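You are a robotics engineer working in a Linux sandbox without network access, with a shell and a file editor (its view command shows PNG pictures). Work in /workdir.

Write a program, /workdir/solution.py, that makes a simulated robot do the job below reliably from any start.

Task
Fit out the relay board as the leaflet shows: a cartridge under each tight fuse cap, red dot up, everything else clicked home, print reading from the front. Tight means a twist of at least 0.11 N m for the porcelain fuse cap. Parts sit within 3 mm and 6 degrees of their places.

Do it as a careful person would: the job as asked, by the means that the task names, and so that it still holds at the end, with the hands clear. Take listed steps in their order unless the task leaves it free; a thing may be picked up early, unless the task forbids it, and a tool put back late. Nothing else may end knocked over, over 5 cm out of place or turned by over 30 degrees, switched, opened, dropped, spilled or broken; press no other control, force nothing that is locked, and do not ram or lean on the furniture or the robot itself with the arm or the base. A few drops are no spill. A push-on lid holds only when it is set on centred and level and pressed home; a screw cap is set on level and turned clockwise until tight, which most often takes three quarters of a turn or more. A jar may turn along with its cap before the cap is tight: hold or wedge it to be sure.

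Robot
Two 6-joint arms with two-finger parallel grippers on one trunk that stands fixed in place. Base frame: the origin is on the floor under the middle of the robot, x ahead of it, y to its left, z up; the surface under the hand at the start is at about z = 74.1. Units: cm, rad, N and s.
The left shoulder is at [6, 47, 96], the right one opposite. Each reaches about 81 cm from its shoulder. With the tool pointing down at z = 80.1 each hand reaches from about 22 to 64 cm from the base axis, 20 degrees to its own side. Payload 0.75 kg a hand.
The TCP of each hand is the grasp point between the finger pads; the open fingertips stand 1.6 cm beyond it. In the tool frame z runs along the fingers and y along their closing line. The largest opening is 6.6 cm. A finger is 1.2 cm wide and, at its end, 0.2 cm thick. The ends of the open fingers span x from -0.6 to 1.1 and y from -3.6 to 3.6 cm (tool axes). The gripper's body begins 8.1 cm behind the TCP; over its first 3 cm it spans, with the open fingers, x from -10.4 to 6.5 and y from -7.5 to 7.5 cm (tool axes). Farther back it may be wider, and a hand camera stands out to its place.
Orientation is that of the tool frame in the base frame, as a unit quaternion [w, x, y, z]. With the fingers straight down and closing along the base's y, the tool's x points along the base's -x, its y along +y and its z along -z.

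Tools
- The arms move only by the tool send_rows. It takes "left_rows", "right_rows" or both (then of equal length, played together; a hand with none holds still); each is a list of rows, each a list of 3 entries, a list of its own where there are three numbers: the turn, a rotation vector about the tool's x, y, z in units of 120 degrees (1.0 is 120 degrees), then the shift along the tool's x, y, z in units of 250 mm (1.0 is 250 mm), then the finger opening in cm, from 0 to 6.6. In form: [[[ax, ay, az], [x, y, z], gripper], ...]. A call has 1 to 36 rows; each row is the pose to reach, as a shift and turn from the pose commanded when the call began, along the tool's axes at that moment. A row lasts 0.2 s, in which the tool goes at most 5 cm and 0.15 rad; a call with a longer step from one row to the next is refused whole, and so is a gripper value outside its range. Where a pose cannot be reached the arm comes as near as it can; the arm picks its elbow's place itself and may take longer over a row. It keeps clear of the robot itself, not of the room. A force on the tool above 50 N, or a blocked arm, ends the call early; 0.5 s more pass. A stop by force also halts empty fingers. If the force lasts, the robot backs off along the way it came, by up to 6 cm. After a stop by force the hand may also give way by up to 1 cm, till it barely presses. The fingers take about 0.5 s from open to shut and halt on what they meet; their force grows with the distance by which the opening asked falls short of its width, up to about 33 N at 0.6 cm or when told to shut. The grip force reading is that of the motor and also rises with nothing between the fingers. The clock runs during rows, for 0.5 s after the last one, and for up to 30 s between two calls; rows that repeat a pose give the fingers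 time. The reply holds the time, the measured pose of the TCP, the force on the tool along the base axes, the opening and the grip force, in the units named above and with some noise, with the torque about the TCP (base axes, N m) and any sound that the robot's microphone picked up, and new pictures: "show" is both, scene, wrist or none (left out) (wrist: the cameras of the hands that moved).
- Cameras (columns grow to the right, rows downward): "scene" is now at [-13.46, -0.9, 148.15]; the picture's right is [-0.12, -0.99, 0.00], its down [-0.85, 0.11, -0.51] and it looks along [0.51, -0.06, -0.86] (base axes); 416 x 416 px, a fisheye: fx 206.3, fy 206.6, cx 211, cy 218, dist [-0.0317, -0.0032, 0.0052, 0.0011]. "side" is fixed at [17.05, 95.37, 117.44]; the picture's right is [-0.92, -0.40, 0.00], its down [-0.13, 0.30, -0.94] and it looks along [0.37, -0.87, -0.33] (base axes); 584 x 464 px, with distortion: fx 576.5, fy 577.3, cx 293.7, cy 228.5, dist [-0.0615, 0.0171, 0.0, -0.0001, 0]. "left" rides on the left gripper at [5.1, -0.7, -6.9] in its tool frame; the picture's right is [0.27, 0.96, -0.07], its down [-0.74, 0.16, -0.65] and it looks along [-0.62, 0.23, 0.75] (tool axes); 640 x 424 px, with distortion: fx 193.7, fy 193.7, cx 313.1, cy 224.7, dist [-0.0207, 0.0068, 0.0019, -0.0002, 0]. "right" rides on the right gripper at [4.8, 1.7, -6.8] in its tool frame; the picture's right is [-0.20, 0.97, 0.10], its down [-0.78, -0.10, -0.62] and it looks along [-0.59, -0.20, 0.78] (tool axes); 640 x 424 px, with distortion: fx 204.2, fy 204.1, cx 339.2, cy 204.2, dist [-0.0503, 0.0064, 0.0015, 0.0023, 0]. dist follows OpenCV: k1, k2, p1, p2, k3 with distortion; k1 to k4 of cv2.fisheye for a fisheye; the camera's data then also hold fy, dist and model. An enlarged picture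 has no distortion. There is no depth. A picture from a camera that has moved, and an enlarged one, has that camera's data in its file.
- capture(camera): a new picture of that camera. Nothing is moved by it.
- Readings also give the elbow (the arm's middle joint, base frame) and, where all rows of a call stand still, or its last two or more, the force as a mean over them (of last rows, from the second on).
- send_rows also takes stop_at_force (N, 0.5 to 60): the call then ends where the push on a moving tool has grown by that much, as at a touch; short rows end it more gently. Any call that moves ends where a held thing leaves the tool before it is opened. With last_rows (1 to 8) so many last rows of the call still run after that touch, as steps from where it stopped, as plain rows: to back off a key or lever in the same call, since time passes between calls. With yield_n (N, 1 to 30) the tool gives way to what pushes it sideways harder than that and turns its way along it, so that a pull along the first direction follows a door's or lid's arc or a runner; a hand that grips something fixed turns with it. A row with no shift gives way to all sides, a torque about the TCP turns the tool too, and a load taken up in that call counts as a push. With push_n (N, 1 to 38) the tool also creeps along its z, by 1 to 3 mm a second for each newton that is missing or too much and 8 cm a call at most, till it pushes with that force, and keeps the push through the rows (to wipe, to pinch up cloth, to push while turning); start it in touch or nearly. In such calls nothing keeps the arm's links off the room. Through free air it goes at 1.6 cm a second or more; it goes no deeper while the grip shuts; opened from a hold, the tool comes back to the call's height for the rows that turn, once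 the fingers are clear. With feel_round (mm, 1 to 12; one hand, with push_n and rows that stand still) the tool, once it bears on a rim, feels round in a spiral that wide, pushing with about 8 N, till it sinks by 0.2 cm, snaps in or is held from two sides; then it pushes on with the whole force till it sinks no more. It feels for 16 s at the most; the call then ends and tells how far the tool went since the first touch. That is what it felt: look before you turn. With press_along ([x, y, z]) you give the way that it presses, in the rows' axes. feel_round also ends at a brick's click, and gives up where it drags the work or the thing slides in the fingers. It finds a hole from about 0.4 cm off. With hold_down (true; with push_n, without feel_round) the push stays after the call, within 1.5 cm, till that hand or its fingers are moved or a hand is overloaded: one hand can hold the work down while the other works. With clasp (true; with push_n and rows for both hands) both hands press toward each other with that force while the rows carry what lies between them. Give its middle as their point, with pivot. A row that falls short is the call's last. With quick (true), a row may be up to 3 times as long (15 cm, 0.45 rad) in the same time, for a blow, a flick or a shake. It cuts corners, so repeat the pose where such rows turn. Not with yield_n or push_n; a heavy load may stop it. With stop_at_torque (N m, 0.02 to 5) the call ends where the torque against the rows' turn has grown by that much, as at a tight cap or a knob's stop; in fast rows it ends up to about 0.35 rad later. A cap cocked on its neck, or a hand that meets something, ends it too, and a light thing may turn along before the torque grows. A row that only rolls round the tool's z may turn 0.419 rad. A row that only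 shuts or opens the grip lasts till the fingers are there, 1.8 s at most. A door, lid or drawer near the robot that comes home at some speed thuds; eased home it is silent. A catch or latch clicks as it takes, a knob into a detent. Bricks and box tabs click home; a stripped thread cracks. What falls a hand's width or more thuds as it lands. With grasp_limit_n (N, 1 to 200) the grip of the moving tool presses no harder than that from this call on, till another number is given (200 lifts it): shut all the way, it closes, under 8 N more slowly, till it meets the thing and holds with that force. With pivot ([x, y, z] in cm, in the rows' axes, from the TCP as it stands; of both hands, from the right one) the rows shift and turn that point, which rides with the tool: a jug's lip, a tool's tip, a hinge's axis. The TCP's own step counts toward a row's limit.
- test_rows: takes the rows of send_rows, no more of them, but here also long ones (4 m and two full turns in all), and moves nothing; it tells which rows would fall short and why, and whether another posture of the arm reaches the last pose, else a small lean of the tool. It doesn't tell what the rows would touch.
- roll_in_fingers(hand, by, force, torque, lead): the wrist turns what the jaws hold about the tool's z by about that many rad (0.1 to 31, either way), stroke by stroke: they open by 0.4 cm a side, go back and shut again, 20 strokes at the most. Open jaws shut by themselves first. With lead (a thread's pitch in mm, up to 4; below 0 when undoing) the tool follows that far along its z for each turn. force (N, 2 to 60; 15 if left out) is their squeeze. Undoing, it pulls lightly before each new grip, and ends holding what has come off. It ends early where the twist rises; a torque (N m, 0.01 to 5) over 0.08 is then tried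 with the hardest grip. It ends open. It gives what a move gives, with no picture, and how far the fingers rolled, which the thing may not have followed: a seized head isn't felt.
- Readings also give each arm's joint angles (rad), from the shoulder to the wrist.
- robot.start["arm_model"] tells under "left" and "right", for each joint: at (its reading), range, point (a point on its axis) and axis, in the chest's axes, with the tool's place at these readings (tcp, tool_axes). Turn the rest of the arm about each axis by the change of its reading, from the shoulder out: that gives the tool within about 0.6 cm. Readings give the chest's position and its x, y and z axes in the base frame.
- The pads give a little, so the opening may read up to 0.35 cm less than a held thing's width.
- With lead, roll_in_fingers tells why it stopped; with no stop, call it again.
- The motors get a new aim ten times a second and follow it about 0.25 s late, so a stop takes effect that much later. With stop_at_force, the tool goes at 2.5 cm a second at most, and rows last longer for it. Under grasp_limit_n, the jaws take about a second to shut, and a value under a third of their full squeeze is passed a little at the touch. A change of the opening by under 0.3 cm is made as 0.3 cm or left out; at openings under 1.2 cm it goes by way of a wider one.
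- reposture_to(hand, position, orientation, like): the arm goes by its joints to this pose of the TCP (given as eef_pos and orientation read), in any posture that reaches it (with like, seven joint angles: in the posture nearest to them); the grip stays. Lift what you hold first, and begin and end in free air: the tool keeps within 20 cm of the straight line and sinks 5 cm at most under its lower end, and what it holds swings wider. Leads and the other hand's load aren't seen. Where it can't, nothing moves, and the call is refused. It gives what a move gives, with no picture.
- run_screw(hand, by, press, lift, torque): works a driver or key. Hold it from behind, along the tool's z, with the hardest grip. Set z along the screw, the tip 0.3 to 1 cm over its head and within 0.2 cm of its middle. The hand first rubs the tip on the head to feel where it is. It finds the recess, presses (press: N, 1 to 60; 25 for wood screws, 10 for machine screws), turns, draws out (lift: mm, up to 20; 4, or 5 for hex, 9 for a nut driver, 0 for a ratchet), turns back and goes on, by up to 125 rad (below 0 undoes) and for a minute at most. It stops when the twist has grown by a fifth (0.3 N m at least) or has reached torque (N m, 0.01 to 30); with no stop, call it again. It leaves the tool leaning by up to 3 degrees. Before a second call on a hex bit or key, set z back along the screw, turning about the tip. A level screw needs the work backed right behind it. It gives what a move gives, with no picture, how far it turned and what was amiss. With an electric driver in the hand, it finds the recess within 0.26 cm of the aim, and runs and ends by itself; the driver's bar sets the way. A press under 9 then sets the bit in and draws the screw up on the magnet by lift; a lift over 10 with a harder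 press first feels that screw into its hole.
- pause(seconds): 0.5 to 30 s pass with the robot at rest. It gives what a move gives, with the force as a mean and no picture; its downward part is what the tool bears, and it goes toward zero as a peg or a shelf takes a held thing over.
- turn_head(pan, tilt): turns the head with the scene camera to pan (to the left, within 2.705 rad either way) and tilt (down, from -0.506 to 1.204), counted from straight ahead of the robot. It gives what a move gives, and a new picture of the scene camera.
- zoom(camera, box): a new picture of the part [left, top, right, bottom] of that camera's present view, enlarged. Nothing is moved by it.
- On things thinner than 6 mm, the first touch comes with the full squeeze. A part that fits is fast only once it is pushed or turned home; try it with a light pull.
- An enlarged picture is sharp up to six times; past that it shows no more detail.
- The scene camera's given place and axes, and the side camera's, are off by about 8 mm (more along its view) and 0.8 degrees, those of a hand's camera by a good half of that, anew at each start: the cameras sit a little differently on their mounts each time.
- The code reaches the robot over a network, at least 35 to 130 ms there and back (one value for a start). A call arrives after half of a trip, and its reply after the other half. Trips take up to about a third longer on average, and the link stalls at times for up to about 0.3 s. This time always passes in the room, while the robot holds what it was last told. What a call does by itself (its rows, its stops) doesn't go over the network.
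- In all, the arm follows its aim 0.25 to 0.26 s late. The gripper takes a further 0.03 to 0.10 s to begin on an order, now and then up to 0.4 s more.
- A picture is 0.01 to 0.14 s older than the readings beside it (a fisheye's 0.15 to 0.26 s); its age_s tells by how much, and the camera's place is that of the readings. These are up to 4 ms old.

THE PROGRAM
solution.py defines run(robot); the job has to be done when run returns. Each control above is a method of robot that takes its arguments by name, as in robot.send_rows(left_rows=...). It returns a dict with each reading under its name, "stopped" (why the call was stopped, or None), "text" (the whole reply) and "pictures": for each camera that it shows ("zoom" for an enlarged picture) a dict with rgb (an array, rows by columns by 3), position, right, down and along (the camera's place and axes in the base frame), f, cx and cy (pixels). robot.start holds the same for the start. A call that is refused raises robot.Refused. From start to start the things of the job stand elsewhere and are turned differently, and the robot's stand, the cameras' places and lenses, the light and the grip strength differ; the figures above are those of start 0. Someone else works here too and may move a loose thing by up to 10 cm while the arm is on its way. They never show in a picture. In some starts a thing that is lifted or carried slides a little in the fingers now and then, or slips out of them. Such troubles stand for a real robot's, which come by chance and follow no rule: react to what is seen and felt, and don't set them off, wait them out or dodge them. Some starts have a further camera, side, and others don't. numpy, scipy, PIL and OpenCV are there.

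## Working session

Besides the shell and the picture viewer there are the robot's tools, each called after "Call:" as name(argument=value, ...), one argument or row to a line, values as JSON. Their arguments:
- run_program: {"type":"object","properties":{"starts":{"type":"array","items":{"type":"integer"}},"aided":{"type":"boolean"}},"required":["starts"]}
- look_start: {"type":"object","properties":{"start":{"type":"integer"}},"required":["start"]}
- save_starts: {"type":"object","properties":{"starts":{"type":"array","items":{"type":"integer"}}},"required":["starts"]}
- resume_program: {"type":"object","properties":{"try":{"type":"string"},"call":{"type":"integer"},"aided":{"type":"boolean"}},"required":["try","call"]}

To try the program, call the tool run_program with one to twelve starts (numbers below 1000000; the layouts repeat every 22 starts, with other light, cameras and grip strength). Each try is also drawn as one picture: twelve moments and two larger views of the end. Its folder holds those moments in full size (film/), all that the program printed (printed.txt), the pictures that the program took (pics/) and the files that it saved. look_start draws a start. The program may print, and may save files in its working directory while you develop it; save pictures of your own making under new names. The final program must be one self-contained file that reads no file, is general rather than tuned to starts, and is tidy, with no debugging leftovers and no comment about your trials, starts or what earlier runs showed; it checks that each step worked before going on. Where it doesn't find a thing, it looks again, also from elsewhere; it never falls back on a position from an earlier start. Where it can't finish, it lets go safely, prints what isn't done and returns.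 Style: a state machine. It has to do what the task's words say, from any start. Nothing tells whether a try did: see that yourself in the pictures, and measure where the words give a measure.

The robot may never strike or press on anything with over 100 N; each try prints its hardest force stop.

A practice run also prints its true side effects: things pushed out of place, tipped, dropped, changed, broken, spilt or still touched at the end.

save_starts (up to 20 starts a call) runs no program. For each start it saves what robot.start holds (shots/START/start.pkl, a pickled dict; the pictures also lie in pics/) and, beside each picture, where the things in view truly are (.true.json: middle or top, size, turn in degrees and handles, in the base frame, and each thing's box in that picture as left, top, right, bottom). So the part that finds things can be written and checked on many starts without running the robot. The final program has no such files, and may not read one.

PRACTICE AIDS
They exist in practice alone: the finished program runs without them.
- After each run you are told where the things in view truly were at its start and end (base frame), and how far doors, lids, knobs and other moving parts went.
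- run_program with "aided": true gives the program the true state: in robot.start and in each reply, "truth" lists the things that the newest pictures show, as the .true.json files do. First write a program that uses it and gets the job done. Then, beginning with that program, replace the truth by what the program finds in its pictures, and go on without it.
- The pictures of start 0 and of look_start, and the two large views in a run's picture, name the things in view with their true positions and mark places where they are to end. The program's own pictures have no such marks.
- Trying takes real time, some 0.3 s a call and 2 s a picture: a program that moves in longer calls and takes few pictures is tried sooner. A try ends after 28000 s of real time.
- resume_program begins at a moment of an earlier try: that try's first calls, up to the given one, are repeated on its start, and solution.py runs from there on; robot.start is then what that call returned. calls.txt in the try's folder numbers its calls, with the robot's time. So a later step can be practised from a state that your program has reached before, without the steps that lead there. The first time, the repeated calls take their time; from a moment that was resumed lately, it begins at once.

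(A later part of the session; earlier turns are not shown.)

```bash
cd /workdir && cat src/d_vision.py
```

```text
# --------------------------------------------------------------------------- pictures

NEAR = 1.5
FAINT = 80  # The light may reverse a contrast that is weaker than this.
OPPONENT = np.array([[1 / 3, 1 / 3, 1 / 3], [1, -1, 0], [0.5, 0.5, -1]], np.float32)


class View:
    """A picture without distortion, and the pose of the camera that took it."""

    def __init__(self, rgb, focal, centre, camera):
        self.rgb, self.focal, self.centre, self.camera = rgb.astype(np.float32), focal, np.array(centre), camera
        self.size = np.array(rgb.shape[1::-1])

    @classmethod
    def of(cls, picture):
        centre = picture["cx"] - 0.5, picture["cy"] - 0.5
        return cls(np.asarray(picture["rgb"]), picture["f"], centre, camera_pose(picture))

    def project(self, points):
        return points[..., :2] / np.maximum(points[..., 2:], 1e-3) * self.focal + self.centre

    def pixels(self, points):
        return self.project(apply(inv(self.camera), points))

    def rays(self, pixels):
        flat = (np.asarray(pixels) - self.centre) / self.focal
        return np.concatenate([flat, np.ones_like(flat[..., :1])], -1)

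    def onto(self, pixels, point, normal=(0, 0, 1)):
        """Where the rays of these pixels meet a plane."""
        rays = self.rays(pixels) @ self.camera[:3, :3].T
        return self.camera[:3, 3] + rays * ((point - self.camera[:3, 3]) @ normal / (rays @ normal))[..., None]

    def towards(self, point, density, radius):
        """The picture of a camera turned to a point: `density` pixels a cm, `radius` cm around the point."""
        along = point - self.camera[:3, 3]
        right = unit(np.cross(self.camera[:3, 1], along))
        camera = self.camera.copy()
        camera[:3, :3] = np.stack([right, np.cross(unit(along), right), unit(along)], 1)
        half, focal = int(radius * density), density * norm(along)
        grid = np.stack(np.meshgrid(*[np.arange(-half, half + 1) / focal] * 2, 1.0), -1)[:, :, 0]
        smooth = cv2.GaussianBlur(self.rgb, (0, 0), np.clip(0.4 * self.focal / focal, 0.1, 4))
        return View(sample(smooth, self.pixels(apply(camera, grid))), focal, (half, half), camera)

    def inside(self, pixels, margin=0):
        return ((pixels >= margin) & (pixels <= self.size - 1 - margin)).all(-1)

    def reduced(self, factor):
        width, height = self.size // factor
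        rgb = cv2.resize(self.rgb[:height * factor, :width * factor], (width, height), interpolation=cv2.INTER_AREA)
        return View(rgb, self.focal / factor, (self.centre + 0.5) / factor - 0.5, self.camera)

    def mat_colour(self):
        pixels = self.rgb[::4, ::4].reshape(-1, 3)
        red, green, blue = np.log(pixels.T + 12)
        greenness = (green - red) * (green > blue - 0.1) * (pixels[:, 1] > 50)
        mat = pixels[greenness > max(0.5 * np.percentile(greenness, 88), 0.05)]
        return np.median(mat, 0) if len(mat) > 0.05 * len(pixels) else np.array(MAT, np.float32)

    def off_mat(self):
        """Which pixels have another hue than the mat."""
        hue, mat = (np.diff(np.log(rgb + 12)) for rgb in (self.rgb, self.mat_colour))
        return norm(hue - mat, axis=2) > 0.5 * norm(mat)


def from_above(views, table, density=4):
    """Joins pictures from one viewpoint into one that is square to the table."""
    camera = pose(views[0].camera[:3, 3], (np.pi, 0, 0))
    grid = np.stack(np.meshgrid(np.arange(20, 88, 1 / density), np.arange(64, -52, -1 / density), table), -1)[:, :, 0]
    rgb, least = np.full(grid.shape, best_view(views, grid.mean((0, 1))).mat_colour), np.full(grid.shape[:2], 0.5)
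    for view in views:
        pixels = view.pixels(grid)
        outward = np.abs(pixels / view.size - 0.5).max(-1)
        rgb[outward < least] = sample(cv2.GaussianBlur(view.rgb, (0, 0), 1.2), pixels)[outward < least]
        least = np.minimum(least, outward)
    return View(rgb, density * (camera[2, 3] - table), (camera[:2, 3] - grid[0, 0, :2]) * [density, -density], camera)


def best_view(views, point):
    return min(views, key=lambda view: np.abs(view.pixels(point) / view.size - 0.5).max())


def camera_pose(picture):
    axes = np.stack([picture["right"], picture["down"], picture["along"]], 1)
    return pose(picture["position"], Rotation.from_matrix(axes).as_rotvec())


def sample(image, pixels):
    return cv2.remap(image, pixels.astype(np.float32), None, cv2.INTER_LINEAR, borderMode=cv2.BORDER_REPLICATE)


def clip_near(polygon):
    """The part of a polygon that lies in front of the camera."""
    kept = []
    for a, b in zip(polygon, np.roll(polygon, -1, 0)):
        if a[2] >= NEAR:
            kept.append(a)
        if (a[2] >= NEAR) != (b[2] >= NEAR):
            kept.append(a + (b - a) * (NEAR - a[2]) / (b[2] - a[2]))
    return np.array(kept)


class Drawing:
    """What a view should show of some shapes: colour, nearness (1 / depth) and the owner of each pixel."""

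    def __init__(self, view, things):
        width, height = view.size
        self.nearness = np.zeros((height, width), np.float32)
        faces = np.zeros((height, width), np.int32)
        palette, owners = [view.mat_colour[None]], [-1]
        across = ((np.arange(width) - view.centre[0]) / view.focal).astype(np.float32)
        down = ((np.arange(height) - view.centre[1]) / view.focal).astype(np.float32)[:, None]
        for owner, (shape, place) in enumerate(things):
            place = inv(view.camera) @ place
            points = apply(place, shape.points)
            normals = shape.normals @ place[:3, :3].T
            offsets = (normals * points[shape.anchors]).sum(1)
            pixels = view.project(points)
            low = np.minimum.reduceat(np.c_[pixels, points[:, 2]][shape.corners], shape.starts)
            high = np.maximum.reduceat(np.c_[pixels, points[:, 2]][shape.corners], shape.starts)
            shown = ((offsets < -1e-3) & (high[:, 2] > NEAR) & (high[:, :2] > 0).all(1)
                     & (low[:, :2] < view.size - 1).all(1))
            boxes = np.c_[np.clip(low[:, :2], 0, view.size), np.clip(high[:, :2] + 2, 0, view.size)].astype(int)
            for index in np.flatnonzero(shown):
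                face = shape.faces[index]
                outline = pixels[face] if low[index, 2] >= NEAR else view.project(clip_near(points[face]))
                x0, y0, x1, y1 = boxes[index].tolist()
                cover = np.zeros((y1 - y0, x1 - x0), np.uint8)
                cv2.fillConvexPoly(cover, ((outline - (x0, y0)) * 16).astype(np.int32), 1, shift=4)
                a, b, c = (normals[index] / offsets[index]).tolist()
                nearness = np.minimum(a * across[x0:x1] + (b * down[y0:y1] + c), 1 / max(float(low[index, 2]), NEAR))
                front = (nearness > self.nearness[y0:y1, x0:x1]) & cover.view(bool)
                np.copyto(self.nearness[y0:y1, x0:x1], nearness, where=front)
                faces[y0:y1, x0:x1][front] = len(owners) + index
            light = 0.58 + 0.42 * np.clip(normals @ view.camera[2, :3], -0.4, 1)
            palette.append(shape.colours * light[:, None])
            owners += [owner] * len(shape.faces)
        self.rgb = np.concatenate(palette).astype(np.float32)[faces]
        self.owner = np.array(owners)[faces]


# --------------------------------------------------------------------------- fitting shapes to pictures

class Clues:
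    """Points of a shape, a direction in the picture for each, and where along it the picture may show them."""

    def __init__(self, view, points, normals, found):
        self.view, self.points, self.normals, self.found = view, points, normals, found

    def misses(self, place):
        """Pixels from each point to its nearest candidate."""
        gaps = self.found - (self.view.pixels(apply(place, self.points)) * self.normals).sum(1)[:, None]
        return gaps[np.arange(len(gaps)), np.abs(gaps).argmin(1)]

    def slopes(self, place):
        """How the points move along their directions with a small change of the pose."""
        place = inv(self.view.camera) @ place
        seen = apply(place, self.points)
        pull = np.c_[self.normals, -(self.normals * seen[:, :2]).sum(1) / seen[:, 2]] * (self.view.focal / seen[:, 2:])
        pull = pull @ place[:3, :3]
        return np.c_[pull, np.cross(self.points, pull)]


class Outline:
    """Points on the visible edges of a shape, with the change of colour expected across each."""

    def __init__(self, view, shape, place, others=(), step=5.0):
        drawing = Drawing(view, [(shape, place), *others])
        place = inv(view.camera) @ place
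        points = apply(place, shape.points)
        facing = ((shape.normals @ place[:3, :3].T) * points[shape.anchors]).sum(1) < 0
        left, right = facing[shape.sides].T
        edges = np.flatnonzero((left != right) | (left & shape.marked))
        ends = points[shape.edges[edges]]
        length = norm(ends[:, 1] - ends[:, 0], axis=1) * view.focal / np.maximum(ends[:, :, 2].mean(1), 5.0)
        length = np.minimum(length, norm(np.diff(view.project(ends), axis=1)[:, 0], axis=1))
        total = np.r_[0, np.cumsum(length)]
        marks = np.arange(step / 2, total[-1], step)
        which = np.searchsorted(total, marks, side="right") - 1
        share = ((marks - total[which]) / length[which])[:, None]
        start, along = ends[which, 0], ends[which, 1] - ends[which, 0]
        spots = start + share * along
        pixels = view.project(spots)
        normals = unit(view.project(spots + 1e-3 * along) - pixels)[:, ::-1] * [1, -1]
        keep = np.flatnonzero(view.inside(pixels, 5) & (spots[:, 2] > NEAR))

        def beside(image, distance):
            column, row = np.rint(pixels[keep] + distance * normals[keep]).astype(int).T
            return image[row, column]

        nearness = 1 / spots[keep, 2] * (1 + 1.5 / view.focal)
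        unhidden = np.minimum.reduce([beside(drawing.nearness, d) for d in (-1.2, 0, 1.2)]) <= nearness
        foreign = cv2.dilate(np.where(drawing.owner > 0, drawing.nearness, 0), np.ones((7, 7)))
        contrast = (beside(drawing.rgb, 1.8) - beside(drawing.rgb, -1.8)) @ OPPONENT.T
        usable = unhidden & (beside(foreign, 0) < nearness) & (norm(contrast, axis=1) > 18)
        keep = keep[usable]
        self.view, self.contrast = view, contrast[usable]
        self.points, self.normals = apply(inv(place), spots[keep]), normals[keep]
        self.edge, self.share = edges[which[keep]], share[keep]

    def search(self, place, reach):
        """The three likeliest edges of the picture within `reach` pixels of each point."""
        if not len(self.points):
            return Clues(self.view, self.points, self.normals, np.zeros((0, 3)))
        pixels = self.view.pixels(apply(place, self.points))
        steps = np.arange(-reach - 2, reach + 3)
        lines = pixels[:, None] + steps[:, None] * self.normals[:, None]
        sideways = self.normals[:, None, ::-1] * [1, -1]
        profile = sum(sample(self.view.rgb, lines + k * sideways) for k in (-1.2, 0, 1.2)) @ OPPONENT.T / 3
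        change = profile[:, 2:] - profile[:, :-2]
        strength = norm(change, axis=2)
        likeness = (unit(change) * unit(self.contrast)[:, None]).sum(2)[:, 1:-1]
        likeness = np.where(norm(self.contrast, axis=1)[:, None] < FAINT, np.maximum(likeness, -0.6 * likeness), likeness)
        before, here, after = strength[:, :-2], strength[:, 1:-1], strength[:, 2:]
        least = np.maximum(7, 0.12 * norm(self.contrast, axis=1))[:, None]
        merit = here * likeness * ((here >= before) & (here > after) & (here > least) & (likeness > 0.3))
        offset = steps[2:-2] + 0.5 * (after - before) / np.maximum(2 * here - before - after, 1e-3)
        best = np.argsort(-merit, axis=1)[:, :3]
        merit, offset = np.take_along_axis(merit, best, 1), np.take_along_axis(offset, best, 1)
        offset[merit <= 0.4 * merit[:, :1]] = 1e4
        return Clues(self.view, self.points, self.normals, offset + (pixels * self.normals).sum(1)[:, None])


def adjust(clues, place, guess, doubt, widths):
    """Robust least squares for a pose, held to `guess` by the covariance `doubt`."""
    belief = inv(doubt)
    for width in widths:
        misses = np.concatenate([c.misses(place) for c in clues])
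        slopes = np.concatenate([c.slopes(place) for c in clues])
        weights = np.maximum(1 - (misses / (2.5 * width)) ** 2, 0) ** 2 / (2 * width) ** 2
        weighted = slopes.T * weights
        step = np.linalg.solve(weighted @ slopes + belief, weighted @ misses - belief @ to_vector(inv(guess) @ place))
        place = place @ from_vector(step)
    return place


def match_patches(view, shape, place, guess, doubt, others, half, reach):
    """Brings a large shape near its pose by finding patches of its drawing in the picture."""
    drawing = Drawing(view, [(shape, place), *others])
    drawn, real = (cv2.GaussianBlur(image @ OPPONENT.T, (0, 0), 0.8) for image in (drawing.rgb, view.rgb))
    real = cv2.copyMakeBorder(real, *[reach] * 4, cv2.BORDER_REPLICATE)
    points, found = [], []
    for x, y in itertools.product(*(range(half, side - half, half) for side in view.size)):
        window = np.s_[y - half:y + half + 1, x - half:x + half + 1]
        if drawing.owner[y, x] or (drawing.owner[window] > 0).mean() > 0.25 or norm(drawn[window].std((0, 1))) < 18:
            continue
        area = real[y - half:y + half + 2 * reach + 1, x - half:x + half + 2 * reach + 1]
        _, score, _, at = cv2.minMaxLoc(cv2.matchTemplate(area, drawn[window], cv2.TM_CCOEFF_NORMED))
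        if score > 0.5:
            points.append(view.rays((x, y)) / drawing.nearness[y, x])
            found.append((x + at[0] - reach, y + at[1] - reach))
    if len(points) < 6:
        return place
    clues = Clues(view, np.repeat(apply(inv(place) @ view.camera, points), 2, 0), np.tile(np.eye(2), (len(points), 1)),
                  np.reshape(found, (-1, 1)))
    return adjust([clues], place, guess, doubt, np.geomspace(reach, 1.0, 12))


def likeness_map(view, shape, place, ignore=None):
    """How well the shape's drawing matches the picture when it is moved off the middle to each pixel."""
    extent = np.abs(view.pixels(apply(place, shape.points)) - view.centre).max(0)
    half = np.minimum(extent.astype(int) + 3, view.size // 2 - 1)
    size = 2 * half + 1
    fine = View(np.broadcast_to(view.mat_colour, (2 * size[1], 2 * size[0], 3)), 2 * view.focal, 2 * half + 0.5,
                view.camera)
    drawing = Drawing(fine, [(shape, place)])
    drawn = cv2.GaussianBlur(cv2.resize(drawing.rgb, size, interpolation=cv2.INTER_AREA), (0, 0), 0.6) @ OPPONENT.T
    body = cv2.resize((drawing.owner == 0).astype(np.float32), size, interpolation=cv2.INTER_AREA)
    weight = cv2.dilate(body, np.ones((5, 5)))
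    weight /= weight.sum()
    drawn -= (drawn * weight[..., None]).sum((0, 1))
    valid = np.ones(view.rgb.shape[:2], np.float32) if ignore is None else 1 - ignore.astype(np.float32)
    real = (view.rgb - view.mat_colour) @ OPPONENT.T * valid[..., None]

    def mean(image, template=1.0):
        return cv2.filter2D(image, -1, weight * template, borderType=cv2.BORDER_CONSTANT)

    seen = np.maximum(mean(valid), 1e-3)
    shared, real_spread, drawn_spread = 0, mean((real ** 2).sum(2)), mean(valid, (drawn ** 2).sum(2))
    for real_part, drawn_part in zip(cv2.split(real), cv2.split(drawn)):
        real_mean, drawn_mean = mean(real_part), mean(valid, drawn_part)
        shared += mean(real_part, drawn_part) - real_mean * drawn_mean / seen
        real_spread -= real_mean ** 2 / seen
        drawn_spread -= drawn_mean ** 2 / seen
    product = np.maximum(real_spread, 0.3 * drawn_spread) * drawn_spread
    return shared / np.sqrt(np.maximum(product, 1.0)) * np.minimum(seen / 0.6, 1)


def locate(view, shape, place, reach, yaws, others=(), density=8.0, most=1):
    """Searches `reach` cm around a pose, in its own x-y plane: (score, pose) of the best matches."""
    middle = apply(place, shape.middle)
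    near = view.towards(middle, density, reach + shape.radius + 0.5)
    grid = np.stack(np.meshgrid(*map(np.arange, near.size)), -1)
    ignore = ~view.inside(view.pixels(apply(near.camera, near.rays(grid))))
    if len(others):
        ignore |= Drawing(near, others).nearness > density / near.focal
    maps = np.array([likeness_map(near, shape, place @ turn(z=yaw), ignore) for yaw in yaws])
    moves = near.onto(grid, middle, place[:3, 2]) - middle
    scores = np.where(norm(moves, axis=2) <= reach, maps.max(0), -1)
    matches = []
    for _ in range(most):
        at = np.unravel_index(scores.argmax(), scores.shape)
        matches.append((float(scores[at]), shift(*moves[at]) @ place @ turn(z=yaws[maps[:, at[0], at[1]].argmax()])))
        scores[norm(moves - moves[at], axis=2) < 2.0] = -1
    return matches


def fit_edges(views, shape, place, guess, doubt, others=(), reaches=(10, 4)):
    """Fits a shape's edges to pictures from one viewpoint: its pose and the share of its edges that show."""
    for reach in reaches:
        outlines = [Outline(view, shape, place, others) for view in views]
        for near in (reach, max(reach // 2, 2)):
            clues = [outline.search(place, near) for outline in outlines]
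            place = adjust(clues, place, guess, doubt, np.geomspace(near / 2, max(near / 6, 0.5), 5))
    misses = np.concatenate([c.misses(place) for c in clues])
    return place, (np.abs(misses) < 1.0).sum() / max(len(misses), 30)
```

```bash
cd /workdir && cat src/e_arm.py src/g_plan.py
```

```text
# --------------------------------------------------------------------------- an arm

SHOULDER = np.array([6.0, 47.0, 96.0])
UPPER_ARM, UPPER_ARM_BEND, FOREARM, HAND = 30.585, 0.1959, 30.0, 19.97
STRETCH = 59.9
JOINT_AXES = (2, 1, 1, 2, 1, 2)
LINKS = [shift(), shift(UPPER_ARM * np.sin(UPPER_ARM_BEND), 0, UPPER_ARM * np.cos(UPPER_ARM_BEND)),
         shift(), shift(z=FOREARM), shift(), shift(z=HAND)]
JOINT_RANGE = np.array([[-1.7, -1.3, 0.2, -2.1, 0.3, -2.9], [1.7, 1.21, 2.9, 2.1, 2.1, 2.9]])
STIFFNESS = np.array([270.0, 270.0, 200.0, 110.0, 130.0, 20.0])  # N m a radian
# Friction leaves each joint this far from its aim, after it has turned up (first row) or down its scale.
PLAY = np.array([[-0.2, 0.05, -0.25, -0.2, -0.25, -0.3], [0.2, 1.15, 1.15, 0.2, 0.4, 0.3]]) * DEG
PLAY_WITH_REACH = np.outer([0.3, 1.2], [0, 1, 0, 0, 0, 0]) * DEG
OPEN = 6.6


class Setback(Exception):
    """A step did not work."""


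def between(start, goal, share):
    """The pose part of the way from one pose to another."""
    return start @ from_vector(share * to_vector(inv(start) @ goal))


def rows_between(start, goal):
    """How many rows of the longest kind the way between two poses takes."""
    step = to_vector(inv(start) @ goal)
    return max(norm(step[:3]) / 4.5, norm(step[3:]) / 0.135)


def zoom_box(picture, middle, half_height):
    """A box of the picture's own proportions, moved to lie inside it."""
    size = np.array(np.shape(picture["rgb"])[1::-1])
    half = size * np.clip(half_height / size[1], 1 / 12, 0.499)
    middle = np.clip(middle, half, size - half)
    return np.r_[middle - half, middle + half].tolist()


class Arm:
    """One arm. Its `joints` are the motors' readings; `offsets`, `lean` and `eye` turn them into true poses."""

    def __init__(self, robot, name):
        self.robot, self.name, self.side = robot, name, 1 if name == "left" else -1
        self.shoulder = SHOULDER * [1, self.side, 1]
        self.lens = robot.start["pictures"][name]
        self.offsets, self.lean, self.trim = np.zeros(6), np.eye(4), np.zeros((2, 6))
        self.opening, self.sounds = OPEN, ""
        self.read(robot.start)
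        self.eye = self.told_eye = inv(self.tool) @ camera_pose(self.lens)
        self.lose_aim()

    def chain(self, angles):
        """The tool's pose at these angles, and a point on each joint's axis and its direction."""
        place, points, axes = pose(self.shoulder), [], []
        for angle, axis, link in zip(angles, JOINT_AXES, LINKS):
            points.append(place[:3, 3])
            axes.append(place[:3, axis])
            place = place @ pose(turn=np.eye(3)[axis] * angle) @ link
        return place, np.array(points), np.array(axes)

    def forward(self, joints):
        return self.lean @ self.chain(joints + self.offsets)[0]

    def wrist(self, tool):
        """Where the wrist is, from the shoulder."""
        return apply(inv(self.lean) @ tool, (0, 0, -HAND)) - self.shoulder

    def backward(self, tool):
        """The joints for a pose of the tool, or None if it is out of reach."""
        x, y, z = self.wrist(tool)
        distance = norm((x, y, z))
        if not 15 < distance < STRETCH:
            return None
        bend = np.arccos((distance ** 2 - UPPER_ARM ** 2 - FOREARM ** 2) / (2 * UPPER_ARM * FOREARM))
        upper = np.arctan2(np.hypot(x, y), z) - np.arctan2(FOREARM * np.sin(bend), UPPER_ARM + FOREARM * np.cos(bend))
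        wrist = turn(y=-upper - bend) @ turn(z=-np.arctan2(y, x)) @ inv(self.lean) @ tool
        joints = np.array([np.arctan2(y, x), upper - UPPER_ARM_BEND, bend + UPPER_ARM_BEND,
                           np.arctan2(wrist[1, 2], wrist[0, 2]), lean_of(wrist),
                           np.arctan2(wrist[2, 1], -wrist[2, 0])]) - self.offsets
        return joints if ((joints > JOINT_RANGE[0]) & (joints < JOINT_RANGE[1])).all() else None

    def within_reach(self, tool, spare=0.02):
        """The pose, drawn towards the shoulder as far as the arm needs."""
        wrist = self.wrist(tool)
        return shift(*unit(wrist) * min(STRETCH - spare - norm(wrist), 0)) @ tool

    def jacobian(self, point):
        _, points, axes = self.chain(self.joints + self.offsets)
        return np.c_[np.cross(axes, point - points), axes].T

    def play(self, joints):
        return PLAY + PLAY_WITH_REACH * np.sin(joints[1] + UPPER_ARM_BEND) + self.trim

    @property
    def tool(self):
        return self.forward(self.joints)

    def read(self, reply):
        self.angles = list(reply[self.name + "_joint angles"])
        self.joints = np.delete(self.angles, 2) * np.where(np.equal(JOINT_AXES, 2), -self.side, 1)
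        rounding = reply[self.name + "_eef_pos"] - self.chain(self.joints)[0][:3, 3]
        self.joints += np.linalg.pinv(self.jacobian(self.tool[:3, 3])[:3], 0.2) @ rounding
        self.width = reply[self.name + "_grip_width"]
        self.force = np.array(reply.get(self.name + "_mean force", reply[self.name + "_wrist_force"]))
        self.torque = np.array(reply[self.name + "_torque"])

    def lose_aim(self):
        self.aim, self.aim_known = self.joints.copy(), False

    def find_aim(self):
        """Rows count from the commanded pose, which only this move in free air makes known."""
        aim = self.joints - self.play(self.joints).mean(0)
        place = self.chain(aim)[0]
        x, y, z, w = Rotation.from_matrix(place[:3, :3]).as_quat().tolist()
        self.read(self.robot.reposture_to(hand=self.name, position=place[:3, 3].tolist(), orientation=[w, x, y, z],
                                          like=self.angles))
        self.aim, self.aim_known = aim, True

    def send(self, aims, **options):
        """Commands these aims of the joints, one after the other."""
        steps = [self.aim]
        for aim in aims:
            count = int(rows_between(self.chain(steps[-1])[0], self.chain(aim)[0])) + 1
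            steps += list(np.linspace(steps[-1], aim, count + 1)[1:])
        for batch in np.array_split(steps[1:], (len(steps) + 34) // 36):
            start = inv(self.chain(self.aim)[0])
            moves = [to_vector(start @ self.chain(aim)[0]) for aim in batch]
            rows = [[(move[3:] / (120 * DEG)).tolist(), (move[:3] / 25).tolist(), self.opening] for move in moves]
            reply = self.robot.send_rows(**{self.name + "_rows": rows}, **options)
            self.read(reply)
            self.aim = batch[-1]
            self.sounds += reply["text"]
            if reply["stopped"] or "out of reach" in reply["text"]:
                self.lose_aim()
                raise Setback(reply["stopped"] or "the arm fell short")

    def follow(self, path, speed=0.7, free=True):
        """Takes the joints along a path, aiming past it by their play; in free air that play is learnt."""
        path = np.array([self.joints, *path])
        tools = [self.forward(joints) for joints in path]
        marks = np.cumsum([0] + [rows_between(*pair) + 1e-6 for pair in zip(tools, tools[1:])])
        left = np.cumsum(np.minimum(0.04 * 2.0 ** np.minimum(np.arange(int(marks[-1] / speed) + 6), 6), speed))
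        stations = marks[-1] - np.r_[left[left < marks[-1]][::-1], 0]
        points = np.stack([np.interp(stations, marks, column) for column in path.T], 1)
        aims, reached = [self.aim], self.joints
        for joints in points:
            rising, falling = joints > reached + 0.03 * DEG, joints < reached - 0.03 * DEG
            up, down = joints - self.play(joints)
            aims.append(np.where(rising, up, np.where(falling, down, aims[-1])))
            reached = np.where(rising | falling, joints, reached)
        self.send(aims[1:])
        if free:
            pulled = np.abs(aims[-1] - [up, down]) < 0.04 * DEG
            lesson = np.clip(0.15 * (self.joints - reached), -0.05 * DEG, 0.05 * DEG)
            self.trim = np.clip(self.trim + pulled * lesson, -0.5 * DEG, 0.5 * DEG)

    def reach(self, tool):
        joints = self.backward(self.within_reach(tool))
        if joints is None:
            raise Setback("a pose is out of reach")
        return joints

    def line(self, start, goal):
        """Joints along the straight way between two poses."""
        shares = np.linspace(0, 1, int(3 * rows_between(start, goal)) + 2)[1:]
        return [self.reach(between(start, goal, share)) for share in shares]

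    def move(self, goal, speed=0.3, free=True):
        self.follow(self.line(self.tool, goal), speed, free)

    def error(self, goal, tip):
        """The shift of a point of the tool, and the turn, that are still missing."""
        tool = self.tool
        return np.r_[apply(goal, tip) - apply(tool, tip), to_vector(goal @ inv(tool))[3:]]

    def settle(self, goal, tip, sideways=0.05, upwards=0.3, tries=9):
        """Works off what is left of the way. Shoulder and elbow stick and slip, so small steps go to the wrist."""
        weights = 1 / np.r_[0.03, 0.03, 0.5, np.full(3, DEG)]
        ease = np.array([0.05, 0, 0, 1, 1, 1]) * DEG
        for _ in range(tries):
            error = self.error(goal, tip)
            if norm(error[:2]) > 0.4 or abs(error[2]) > upwards or norm(error[3:]) > 1.6 * DEG:
                self.move(goal)
            elif norm(error[:2]) > sideways:
                slopes = self.jacobian(apply(goal, tip)) * weights[:, None] * ease
                step = ease * np.linalg.solve(slopes.T @ slopes + np.eye(6), slopes.T @ (error * weights))
                self.follow([self.joints + step], free=False)
            else:
                return
        if norm(self.error(goal, tip)[:3] / (1, 1, 2)) > 0.3:
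            self.lose_aim()
            raise Setback("the hand does not get to its place")

    def grip(self, opening, **options):
        self.opening = float(np.clip(opening, 0, OPEN))
        self.send([self.aim] * 3, **options)

    def push(self, tool, tip, force):
        """Aims past a pose by as much as makes a point of the tool press down with this force."""
        torques = self.jacobian(apply(tool, tip))[2] * -force / 100
        joints = self.reach(tool)
        up, down = self.play(joints)
        aim = joints + torques / STIFFNESS - (up + down + (up - down) * np.tanh(2 * torques)) / 2
        self.send([*np.linspace(self.aim, aim, 4)[1:], aim, aim])

    def look(self, point=None, radius=None):
        """The hand camera's picture: all of it, or `radius` cm around a point."""
        camera = self.tool @ self.eye
        middle, half = np.array([self.lens["cx"], self.lens["cy"]]), np.inf
        if point is not None:
            x, y, z = apply(inv(camera), point)
            density = self.lens["f"] / max(z, NEAR)
            middle, half = middle + np.array([x, y]) * density, radius * density
        view = View.of(self.robot.zoom(camera=self.name, box=zoom_box(self.lens, middle, half))["pictures"]["zoom"])
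        view.camera = camera @ inv(self.chain(self.joints)[0] @ self.told_eye) @ view.camera
        return view

    def fingers(self):
        return fingers_shape(self.width), self.tool


# --------------------------------------------------------------------------- planning

def hand_pose(point, yaw, tilt=0):
    """The tool at a point, its fingers leaning by `tilt` degrees towards the bearing `yaw`."""
    return pose(point, (0, 0, yaw * DEG)) @ turn(y=np.pi - tilt * DEG)


def lattice(low, high, step):
    """Points all over the faces of a box."""
    ticks = [np.linspace(a, b, int((b - a) / step) + 2) for a, b in zip(low, high)]
    points = np.stack(np.meshgrid(*ticks), -1).reshape(-1, 3)
    return points[(np.isclose(points, low) | np.isclose(points, high)).any(1)]


# The hand comes at a part from this far back, and its bodies are drawn out by as much.
HOVER = 5.5
GRIPPER_BODY = np.concatenate([lattice((-3.5, -7.5, -12 - HOVER), (3.5, 7.5, -8.1), 3.2),
                               lattice((-10.4, -3, -12 - HOVER), (-5.5, 3, -8.1), 3.2),
                               lattice((-3.5, -3.5, -22 - HOVER), (3.5, 3.5, -22), 6)])
CAMERA_BODY = lattice((-1.1, -1.1, -1.1 - HOVER), (1.1,) * 3, 2)
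FINGER_ROOM = 0.4
STAGING_SPOTS = list(itertools.product((27, 32), range(-18, 19, 6)))


@functools.lru_cache(maxsize=None)
def finger_points(opening):
    points = []
    for z in np.r_[np.arange(1.6, -3.7, -0.75), -4.9, -5.9, -7.0]:
        back, front, _, outer = (np.interp(z, np.array(FINGER)[:, 0], column) for column in np.array(FINGER).T[1:])
        points += [(x, side * (opening / 2 + outer), z) for x in np.linspace(back, front, 4) for side in (-1, 1)]
    return np.array(points)


def body_points(arm):
    return np.r_[GRIPPER_BODY, CAMERA_BODY + arm.eye[:3, 3]]


@dataclasses.dataclass(eq=False)
class Grasp:
    arm: Arm
    pose: np.ndarray  # of the tool, in the part's axes
    width: float
    cost: float


@dataclasses.dataclass(eq=False)
class Move:
    """Taking a part to a goal. `spin` is the turn of its symmetry at which it is taken."""
    part: Part
    grasp: Grasp
    spin: np.ndarray
    goal: np.ndarray
    cost: float
    purpose: str = "stage"


def grasps_of(kind, arms, scale, steepest):
    """All grasps on a kind of part. Those from which the camera sees the part's side cost least."""
    return [Grasp(arm, turn(z=hold.yaw * DEG) @ hand_pose((hold.along * scale, 0, hold.height * scale), 0, tilt) @ pose(-PAD),
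                  hold.width * scale, hold.cost + ((tilt - 10) / (35 if tilt > 10 else 20)) ** 2 + max(hold.width - 4.5, 0))
            for arm, hold, tilt in itertools.product(arms, kind.holds, range(-steepest, steepest + 1, 5))]


def strain(arm, tool, opening, obstacles):
    """How awkward a pose of the hand is, by reach and by room; infinite where it cannot be taken."""
    joints, stretch = arm.backward(tool), norm(arm.wrist(tool))
    if joints is None or stretch > STRETCH - 0.5 or abs(tool[2, 1]) > 0.45:
        return np.inf
    margin = np.abs(joints - JOINT_RANGE).min()
    fingers = obstacles.clearance(apply(tool, finger_points(round(opening, 1))), 1.0)
    body = obstacles.clearance(apply(tool, body_points(arm)), 1.8) if fingers > 0.1 else 0
    if body < 0.3 or margin < 0.03:
        return np.inf
    return (np.maximum([(stretch - 55.5) / 2, (0.2 - margin) / 0.12, (0.9 - fingers) / 0.4, (1.8 - body) / 0.7], 0) ** 2).sum()


def rate(grasp, kind, place, obstacles):
    """The strain of a grasp on a part at some pose, and the turn of the part's symmetry that it is least at."""
    spins = [turn(z=2 * np.pi * i / kind.sides) for i in range(kind.sides)]
    strains = [strain(grasp.arm, place @ spin @ grasp.pose, grasp.width + 2 * FINGER_ROOM, obstacles) for spin in spins]
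    return min(strains), spins[np.argmin(strains)]


def stroke_range(grasp, place, obstacles):
    """The cost of screwing a cap with this grasp, and the turns about its axis that a stroke goes from and to."""
    yaws = np.arange(0, 360, 5) * DEG
    strains = [strain(grasp.arm, place @ turn(z=yaw) @ grasp.pose, grasp.width + 2 * FINGER_ROOM, obstacles)
               for yaw in yaws] * 2
    return min((max(strains[first:first + steps + 1]) + 60 / steps, yaws[first] + yaws[steps], yaws[first])
               for first in range(len(yaws)) for steps in range(4, 25))


def free_spots(kind, obstacles):
    """Poses in which a part can be set down in front of the board."""
    outline = lattice(kind.shape.low, kind.shape.high, 1.5)
    spots = [pose((x, y, obstacles.table), (0, 0, yaw)) for (x, y), yaw in itertools.product(STAGING_SPOTS, kind.yaws(30))]
    return [spot for spot in spots if obstacles.clearance(apply(shift(z=1.5) @ spot, outline)) > 1.2]


def plan_drag(arms, part, obstacles):
    """Setting the fingertips on a far, flat part and drawing it within reach; None if that is no help."""
    arm = min(arms, key=lambda arm: norm(arm.shoulder - part.middle))
    inward, shape = (arm.shoulder - part.middle) * [1, 1, 0], part.kind.shape
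    if norm(inward) < 56.5:
        return None
    outline = apply(shift(z=1.5) @ part.place, lattice(shape.low - (0, 0, 0.7), shape.high, 1.0))
    ways = [apply(turn(z=veer), unit(inward)) * (norm(inward) - 53.5) / np.cos(1.2 * veer)
            for veer in np.array([0, -12, 12, -24, 24]) * DEG]
    way = max(ways, key=lambda way: min(obstacles.clearance(outline + share * way, 0.7) for share in (0.25, 0.5, 0.75, 1)))
    top, bearing, moves = part.middle + shape.middle, np.arctan2(-inward[1], -inward[0]) / DEG, []
    for tilt in range(10, 53, 2):
        start, end = (hand_pose(point, bearing, lean) @ shift(-FINGER[-1][2], 0, -FINGER[-1][0])
                      for point, lean in ((top, tilt), (top + way, max(tilt - 1.2 * norm(way), 10))))
        touch = Grasp(arm, inv(part.place) @ start, 1.6, 10 + (tilt / 20) ** 2)
        cost = sum(strain(arm, between(start, end, share), touch.width, obstacles) for share in np.linspace(0, 1, 5))
        moves.append(Move(part, touch, np.eye(4), end @ inv(touch.pose), touch.cost + cost, "drag"))
    return min((move for move in moves if np.isfinite(move.cost)), key=lambda move: move.cost, default=None)


def plan_move(bench, arms, part, seat):
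    """The best next move of a part: to its seat, or to a spot from which it can be taken anew."""
    kind, obstacles = part.kind, bench.obstacles(part)
    grasps = grasps_of(kind, arms, bench.scale, 70)

    def best(options, place):
        """The cheapest of some rated grasps, with the strain at one more pose added."""
        rated = [(cost, grasp, spin, *rate(grasp, kind, place, obstacles)) for cost, grasp, spin in options]
        cost, grasp, spin, more, end = min(rated, key=lambda option: option[0] + option[3])
        return Move(part, grasp, spin, place @ end, cost + more)

    def ranked(ratings):
        options = [(grasp.cost + cost, grasp, spin) for grasp, (cost, spin) in zip(grasps, ratings)]
        return sorted(options, key=lambda option: option[0])

    home = bench.on_board(seat, kind.home)
    picks = [rate(grasp, kind, part.place, obstacles) for grasp in grasps]
    if kind.fastening == "thread":
        ends = [(cost, turn(z=first)) for cost, first, _ in (stroke_range(grasp, home, obstacles) for grasp in grasps)]
    else:
        ends = [rate(grasp, kind, home, obstacles) for grasp in grasps]
    moves = [Move(part, grasp, pick[1], home @ end[1], grasp.cost + pick[0] / 2 + end[0], "fit")
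             for grasp, pick, end in zip(grasps, picks, ends)]
    firsts, seconds = ranked(picks)[:16], ranked(ends)[:6]
    if kind.is_slender and firsts[0][0] > 4.5 and (drag := plan_drag(arms, part, obstacles)):
        return drag
    detour = 3.0
    if min(move.cost for move in moves) > detour + seconds[0][0] + firsts[0][0] / 2:
        for spot in free_spots(kind, obstacles):
            move = best(firsts, spot)
            move.cost = detour + move.cost / 2 + best(seconds, spot).cost
            moves.append(move)
    return min(moves, key=lambda move: move.cost)


def route(arm, goal, obstacles, load=np.zeros((0, 3))):
    """Joints that take the hand, and the points of its load, up, across and down to a pose."""
    points = np.r_[body_points(arm), finger_points(round(max(arm.width, arm.opening), 1)), load]
    routes = []
    for level in obstacles.table + np.arange(10, 30, 3):
        start, end = (arm.within_reach(shift(z=max(level - tool[2, 3], 0)) @ tool) for tool in (arm.tool, goal))
        up, down = arm.line(arm.tool, start), arm.line(end, goal)
        across = np.linspace(up[-1], down[0], int(4 * rows_between(start, end)) + 2)
        room = min(obstacles.clearance(apply(arm.forward(joints), points)) for joints in across)
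        routes.append((room, [*up, *across, *down]))
        if room > 2.0:
            break
    return max(routes, key=lambda option: option[0])[1]
```

```bash
cd /workdir && cat src/f_bench.py
```

```text
# --------------------------------------------------------------------------- the bench

@dataclasses.dataclass
class Hold:
    """A place for the pads on a part: their bearing in degrees, their distance, how far off its middle and how high."""
    yaw: float
    width: float
    along: float
    height: float
    cost: float = 0.0


@dataclasses.dataclass(eq=False)
class Kind:
    """A kind of part. Heights are those of its foot over the board's plate."""
    name: str
    make: object
    seats: list
    entry: float  # where it meets its socket
    home: float  # where it ends
    holds: list
    sides: int = 1  # in how many turns about its axis it is the same
    fastening: str = "click"
    rest: float = 0.0  # how far short of its end it stays till a cap is turned
    shape: Shape = None

    @property
    def is_slender(self):
        return self.shape.radius > 6

    def yaws(self, step):
        return np.arange(0, 360 / self.sides, step) * DEG


def by_faces(width, depth, *heights, along=(0,)):
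    """Holds on opposite faces of a box, the best first."""
    return [Hold(yaw, depth if yaw % 180 == 0 else width, offset, height, 0.4 * rank)
            for rank, (offset, height) in enumerate(itertools.product(along, heights)) for yaw in (0, 90, 180, 270)]


def by_corners(width, depth, height):
    """Holds on opposite upright edges of a box, for a seat that no hand reaches squarely."""
    skew = np.arctan2(depth, width) / DEG
    return [Hold(yaw + side * skew, np.hypot(width, depth), 0, height, 1.0) for yaw in (90, 270) for side in (-1, 1)]


def kit():
    """The kinds of parts in the leaflet's order."""
    relay_holds = by_faces(2.09, 2.69, 3.1)
    return [
        Kind("fuse cartridge", cartridge_shape, FUSE_SEATS[::-1], 3.6, 1.0, [Hold(0, 2.1, 0, 4.1)], 24, "none", 0.6),
        Kind("fuse cap", cap_shape, FUSE_SEATS[::-1], 6.8, 2.3, [Hold(0, 3.36, 0, 2.9)], 24, "thread", THREAD_LENGTH),
        Kind("contact block", contact_block_shape, [CONTACTOR_SEAT], 6.9, 6.2,
             by_faces(4.37, 4.5, 1.6, 2.3, 3.0) + by_corners(4.38, 1.93, 3.55)),
        Kind("timer", timer_shape, TIMER_SEATS, 2.1, 1.0, by_faces(3.96, 4.96, 4.9, 4.0)),
        Kind("blue relay", lambda: relay_shape(BLUE), RELAY_SEATS[::3], 1.9, 1.0, relay_holds),
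        Kind("orange relay", lambda: relay_shape(ORANGE), RELAY_SEATS[1:3], 1.9, 1.0, relay_holds),
        Kind("duct cover", cover_shape, COVER_SEATS, 3.4, 1.95, by_faces(14.2, 3.09, 1.25, along=(0, -1.5, 1.5))[::4], 2),
        Kind("green terminal block", lambda: terminal_shape(4, GREEN), TERMINAL_SEATS[:1], 1.4, 0.4,
             by_faces(4.04, 1.78, 2.3)),
        Kind("orange terminal block", lambda: terminal_shape(3, ORANGE), TERMINAL_SEATS[1:], 1.4, 0.4,
             by_faces(3.04, 1.78, 2.3)),
    ]


@dataclasses.dataclass(eq=False)
class Part:
    kind: Kind
    place: np.ndarray
    seat: tuple = None

    @property
    def thing(self):
        return self.kind.shape, self.place

    @property
    def middle(self):
        return apply(self.place, self.kind.shape.middle)


LIKELY, CERTAIN = 1.0, 1.22


def recognise(view, kind, place, reach, others):
    """Looks for a standing part near a pose, at any turn: the score (up to 2) and pose of the best match."""
    shape = kind.shape
    density = min(view.focal / norm((place - view.camera)[:3, 3]), 45 / shape.radius)
    yaws = kind.yaws(7.5 if kind.is_slender else 15)
    matches = []
    for sector in np.array_split(yaws - yaws[len(yaws) // 2], 4 if kind.sides == 1 else 1):
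        _, guess = locate(view, shape, place, reach, sector, others, 0.6 * density)[0]
        fit, share = fit_edges([view.towards(apply(guess, shape.middle), density, shape.radius + 1.5)], shape, guess,
                               guess, spread((0.5, 0.5, 0.01), (0.1, 0.1, 0.1 if kind.sides > 4 else 10)), others, (4, 2))
        matches.append((share + locate(view, shape, fit, 0.3, [0], others, density)[0][0], fit))
    return max(matches, key=lambda match: match[0])


def covered(view, things):
    """The pixels on and closely around some things."""
    return cv2.dilate((Drawing(view, [TRUNK, *things]).owner >= 0).astype(np.uint8), np.ones((5, 5))) > 0


class Obstacles:
    """The table and some things' blocks."""

    def __init__(self, things, table):
        solids = np.concatenate([shape.solids for shape, _ in things])
        places = np.array([place @ pose(solid[:3]) for shape, place in things for solid in shape.solids])
        self.table, self.axes, self.middles = table, places[:, :3, :3], places[:, None, :3, 3]
        self.halves, self.radii = solids[:, None, 3:6], solids[:, None, 6]

    def distances(self, points, which=np.s_[:]):
        gaps = np.abs((points - self.middles[which]) @ self.axes[which]) - self.halves[which]
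        x, y = gaps[..., 0] + self.radii[which], gaps[..., 1] + self.radii[which]
        return outside(outside(x, y) - self.radii[which], gaps[..., 2])

    def clearance(self, points, enough=3.0):
        """The least distance from any of the points to anything, up to `enough`."""
        middle = points.mean(0, keepdims=True)
        near = self.distances(middle)[:, 0] < norm(points - middle, axis=1).max() + enough
        return min(self.distances(points, near).min(initial=enough), points[:, 2].min() - self.table)


def outside(a, b):
    """The distance to a corner's region, from the distances to its two sides; below 0 inside it."""
    return np.where((a > 0) & (b > 0), np.sqrt(a * a + b * b), np.maximum(a, b))


class Bench:
    """What is known of the board and the parts."""

    def __init__(self):
        self.kinds, self.parts, self.board_sightings, self.finger_sightings = kit(), [], [], []
        self.board = pose((51, 5, 75.3), (0, 0, -np.pi / 2))
        self.first_map, self.clutter = None, []
        self.resize(1.0)

    def resize(self, scale):
        self.scale, self.board_shape = scale, board_shape().finish(scale)
        for kind in self.kinds:
            kind.shape = kind.make().finish(scale)

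    @property
    def table(self):
        return self.board[2, 3] - PLATE_HEIGHT * self.scale

    def on_board(self, seat, height):
        return self.board @ shift(*np.r_[seat, height] * self.scale)

    def off_board(self, point):
        """How far a point lies outside the board's plate."""
        return (np.abs(apply(inv(self.board), point))[..., :2] - np.multiply(PLATE_SIZE, self.scale / 2)).max(-1)

    def things(self, without=None):
        return [part.thing for part in self.parts if part is not without]

    def scene(self, without=None):
        return [(self.board_shape, self.board), *self.things(without)]

    def find_board(self, view):
        """Searches a wide picture of the bench for the board; says whether it is there."""
        outward = self.board[:3, 3] - view.camera[:3, 3]
        matches = [locate(view, self.board_shape, shift(*outward * farther) @ self.board, 18,
                          np.arange(-16, 17, 4) * DEG, density=2)[0] for farther in (-0.06, 0, 0.06)]
        guess, doubt = max(matches, key=lambda match: match[0])[1], spread(4, (1, 1, 5))
        place = match_patches(view, self.board_shape, guess, guess, doubt, (), 14, 12)
        place, share = fit_edges([view], self.board_shape, place, guess, doubt, reaches=(4, 2))
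        if share < 0.4:
            return False
        outward = place[:3, 3] - view.camera[:3, 3]
        nearer = (self.board[2, 3] - view.camera[2, 3]) / outward[2]
        self.board = pose(view.camera[:3, 3] + nearer * outward, (0, 0, yaw_of(place)))
        self.resize(self.scale * nearer)
        return True

    def sight_fingers(self, arm):
        """Measures where a hand camera really sits, by the fingers that it shows."""
        view, (shape, tool) = arm.look(arm.tool[:3, 3], 5), arm.fingers()
        doubt = spread((0.4, 0.4, 0.7), 0.3, arm.eye)
        place, share = max((fit_edges([view], shape, shift(*view.camera[:3, 2] * farther) @ tool, tool, doubt,
                                      reaches=(30, 20, 10, 4)) for farther in (-1, 0, 1)), key=lambda fit: fit[1])
        if share > 0.35:
            self.finger_sightings.append((arm, apply(inv(tool @ arm.eye) @ place, PAD)))
            arm.eye = shift(*(PAD - apply(inv(tool) @ place, PAD))) @ arm.eye
        return share > 0.35

    def sight_board(self, arm):
        """Measures the board with a hand camera, and with it the errors of that arm."""
        view, shape, place, others = arm.look(), self.board_shape, self.board, [arm.fingers()]
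        doubt = spread(1.5, 4, inv(place) @ view.camera)
        for half, reach in ((14, 20), (10, 6)):
            place = match_patches(view.reduced(2), shape, place, self.board, doubt, others, half, reach)
        place, share = fit_edges([view], shape, place, self.board, doubt, others, (6, 3))
        if share > 0.45:
            seen = inv(arm.tool @ arm.eye) @ place
            seen[:3, 3] /= self.scale
            self.board_sightings.append((arm, arm.joints, seen))
            self.calibrate()
        return share > 0.45

    def calibrate(self):
        """Fits the board's pose and size, and each arm's joint offsets, camera mount and lean, to all sightings."""
        arms = list(dict.fromkeys(arm for arm, _, _ in self.board_sightings))
        usual = np.r_[np.array([0.4, 0.4, 0.4, 3, 3, 3]) * DEG, 0.35, 0.35, 0.6, np.full(5, 0.4 * DEG)]
        former = np.r_[self.board[:3, 3], yaw_of(self.board), self.scale]

        def softened(miss):
            return miss / (1 + miss @ miss / 12) ** 0.25

        def misfit(values):
            self.board = pose(values[:3], (0, 0, values[3]))
            misses = [(values[:5] - former) / (2, 2, 0.7, 2 * DEG, 0.03)]
            for arm, errors in zip(arms, values[5:].reshape(len(arms), -1)):
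                arm.offsets, arm.eye = errors[:6], arm.told_eye @ from_vector(errors[6:12])
                arm.lean = pose(arm.shoulder, (*errors[12:], 0)) @ pose(-arm.shoulder)
                misses.append(errors / usual)
            for arm, joints, seen in self.board_sightings:
                expected = inv(arm.forward(joints) @ arm.eye) @ self.board
                expected[:3, 3] /= values[4]
                misses.append(softened(to_vector(seen @ inv(expected)) / np.repeat([0.04, 0.12 * DEG], 3)))
            misses += [softened((apply(arm.eye, seen) - PAD) / 0.03) for arm, seen in self.finger_sightings]
            return np.concatenate(misses)

        start = [np.r_[arm.offsets, to_vector(inv(arm.told_eye) @ arm.eye), to_vector(arm.lean)[3:5]] for arm in arms]
        values = least_squares(misfit, np.concatenate([former, *start]), x_scale="jac", max_nfev=12).x
        misfit(values)
        self.resize(values[4])

    def find_parts(self, views, kind, leads, hidden_by=()):
        """Searches the mat for standing parts of one kind that are not accounted for, following so many leads."""
        def is_free(place):
            core = apply(place, kind.shape.middle + (kind.shape.points - kind.shape.middle) * 0.5)
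            return Obstacles(self.scene(), self.table).clearance(core) > 0

        others, matches, places = [*self.things(), *hidden_by], [], []
        step, density = (12, 2.5) if kind.is_slender else (45, 4.5)
        for x, y in itertools.product(np.arange(27, 80, 14), np.arange(-33, 55, 14)):
            cell = pose((x, y, self.table))
            view = best_view(views, cell[:3, 3])
            if self.off_board(cell[:3, 3]) > -7 and view.inside(view.pixels(cell[:3, 3]), -60):
                matches += locate(view, kind.shape, cell, 10, kind.yaws(step), others, density, most=2 + leads // 5)
        for _, place in sorted(matches, key=lambda match: -match[0]):
            if len(places) < leads and all(norm((place - other)[:3, 3]) > 2.5 for other in places) and is_free(place):
                places.append(place)
        found = [recognise(best_view(views, place[:3, 3]), kind, place, 0.6 * kind.shape.radius, others)
                 for place in places]
        for score, place in sorted(found, key=lambda match: -match[0]):
            if score > CERTAIN and self.missing(kind) and is_free(place):
                self.parts.append(Part(kind, place))
        return found

    def review(self, views):
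        """Forgets the loose parts that are no longer where they were."""
        for part in [part for part in self.parts if not part.seat]:
            score, part.place = recognise(best_view(views, part.middle), part.kind, part.place, 1.5, self.scene(part))
            if score < CERTAIN:
                self.parts.remove(part)

    def missing(self, kind):
        return len(kind.seats) - sum(part.kind is kind for part in self.parts)

    def map_clutter(self, view):
        """Puts blocks where anything else stands on the mat. What reaches far back is a leaflet, which leans."""
        self.first_map = self.first_map or view
        known = covered(view, [(self.board_shape, self.board), *(part.thing for part in self.parts if not part.seat)])
        foreign = (view.off_mat() & self.first_map.off_mat() & ~known).astype(np.float32)
        foreign = cv2.morphologyEx(foreign, cv2.MORPH_OPEN, cv2.getStructuringElement(cv2.MORPH_ELLIPSE, (11, 11)))
        x, y, z = view.camera[:3, 3]
        distances, self.clutter = np.arange(36, 120, 0.25), []
        for bearing in np.arange(-50, 54, 1.4) * DEG:
            ray = pose((x, y, self.table), (0, 0, bearing))
            taken = sample(foreign, view.pixels(apply(ray, np.outer(distances, (1, 0, 0))))[None])[0] > 0.5
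            for near, far in distances[np.diff(np.r_[False, taken[:-1], False])].reshape(-1, 2):
                if far - near > 7 and apply(ray, (near, 0, 0))[0] > self.board[0, 3] + 12:
                    self.clutter.append((block(4, 2, 30), ray @ shift(near) @ turn(y=20 * DEG) @ shift(2)))
                elif far - near > 2.2:
                    depth, height = 0.6 * (far - near), min(0.6 * (z - self.table) * (1 - near / far), 6)
                    self.clutter.append((block(depth, 1.6, height), ray @ shift(near + depth / 2)))

    def obstacles(self, without=None):
        return Obstacles([TRUNK, *self.clutter, *self.scene(without)], self.table)

    def anchor(self, views):
        """Corrects the given pose of pictures from one viewpoint by where they show the board."""
        central = best_view(views, self.board[:3, 3])
        doubt = spread(1.5, 1.2, inv(self.board) @ central.camera)
        place = match_patches(central.reduced(2), self.board_shape, self.board, self.board, doubt, self.things(), 14, 24)
        place = match_patches(central, self.board_shape, place, self.board, doubt, self.things(), 14, 8)
        place, _ = fit_edges(views, self.board_shape, place, self.board, doubt, self.things(), (4, 2))
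        for view in views:
            view.camera = self.board @ inv(place) @ view.camera
```

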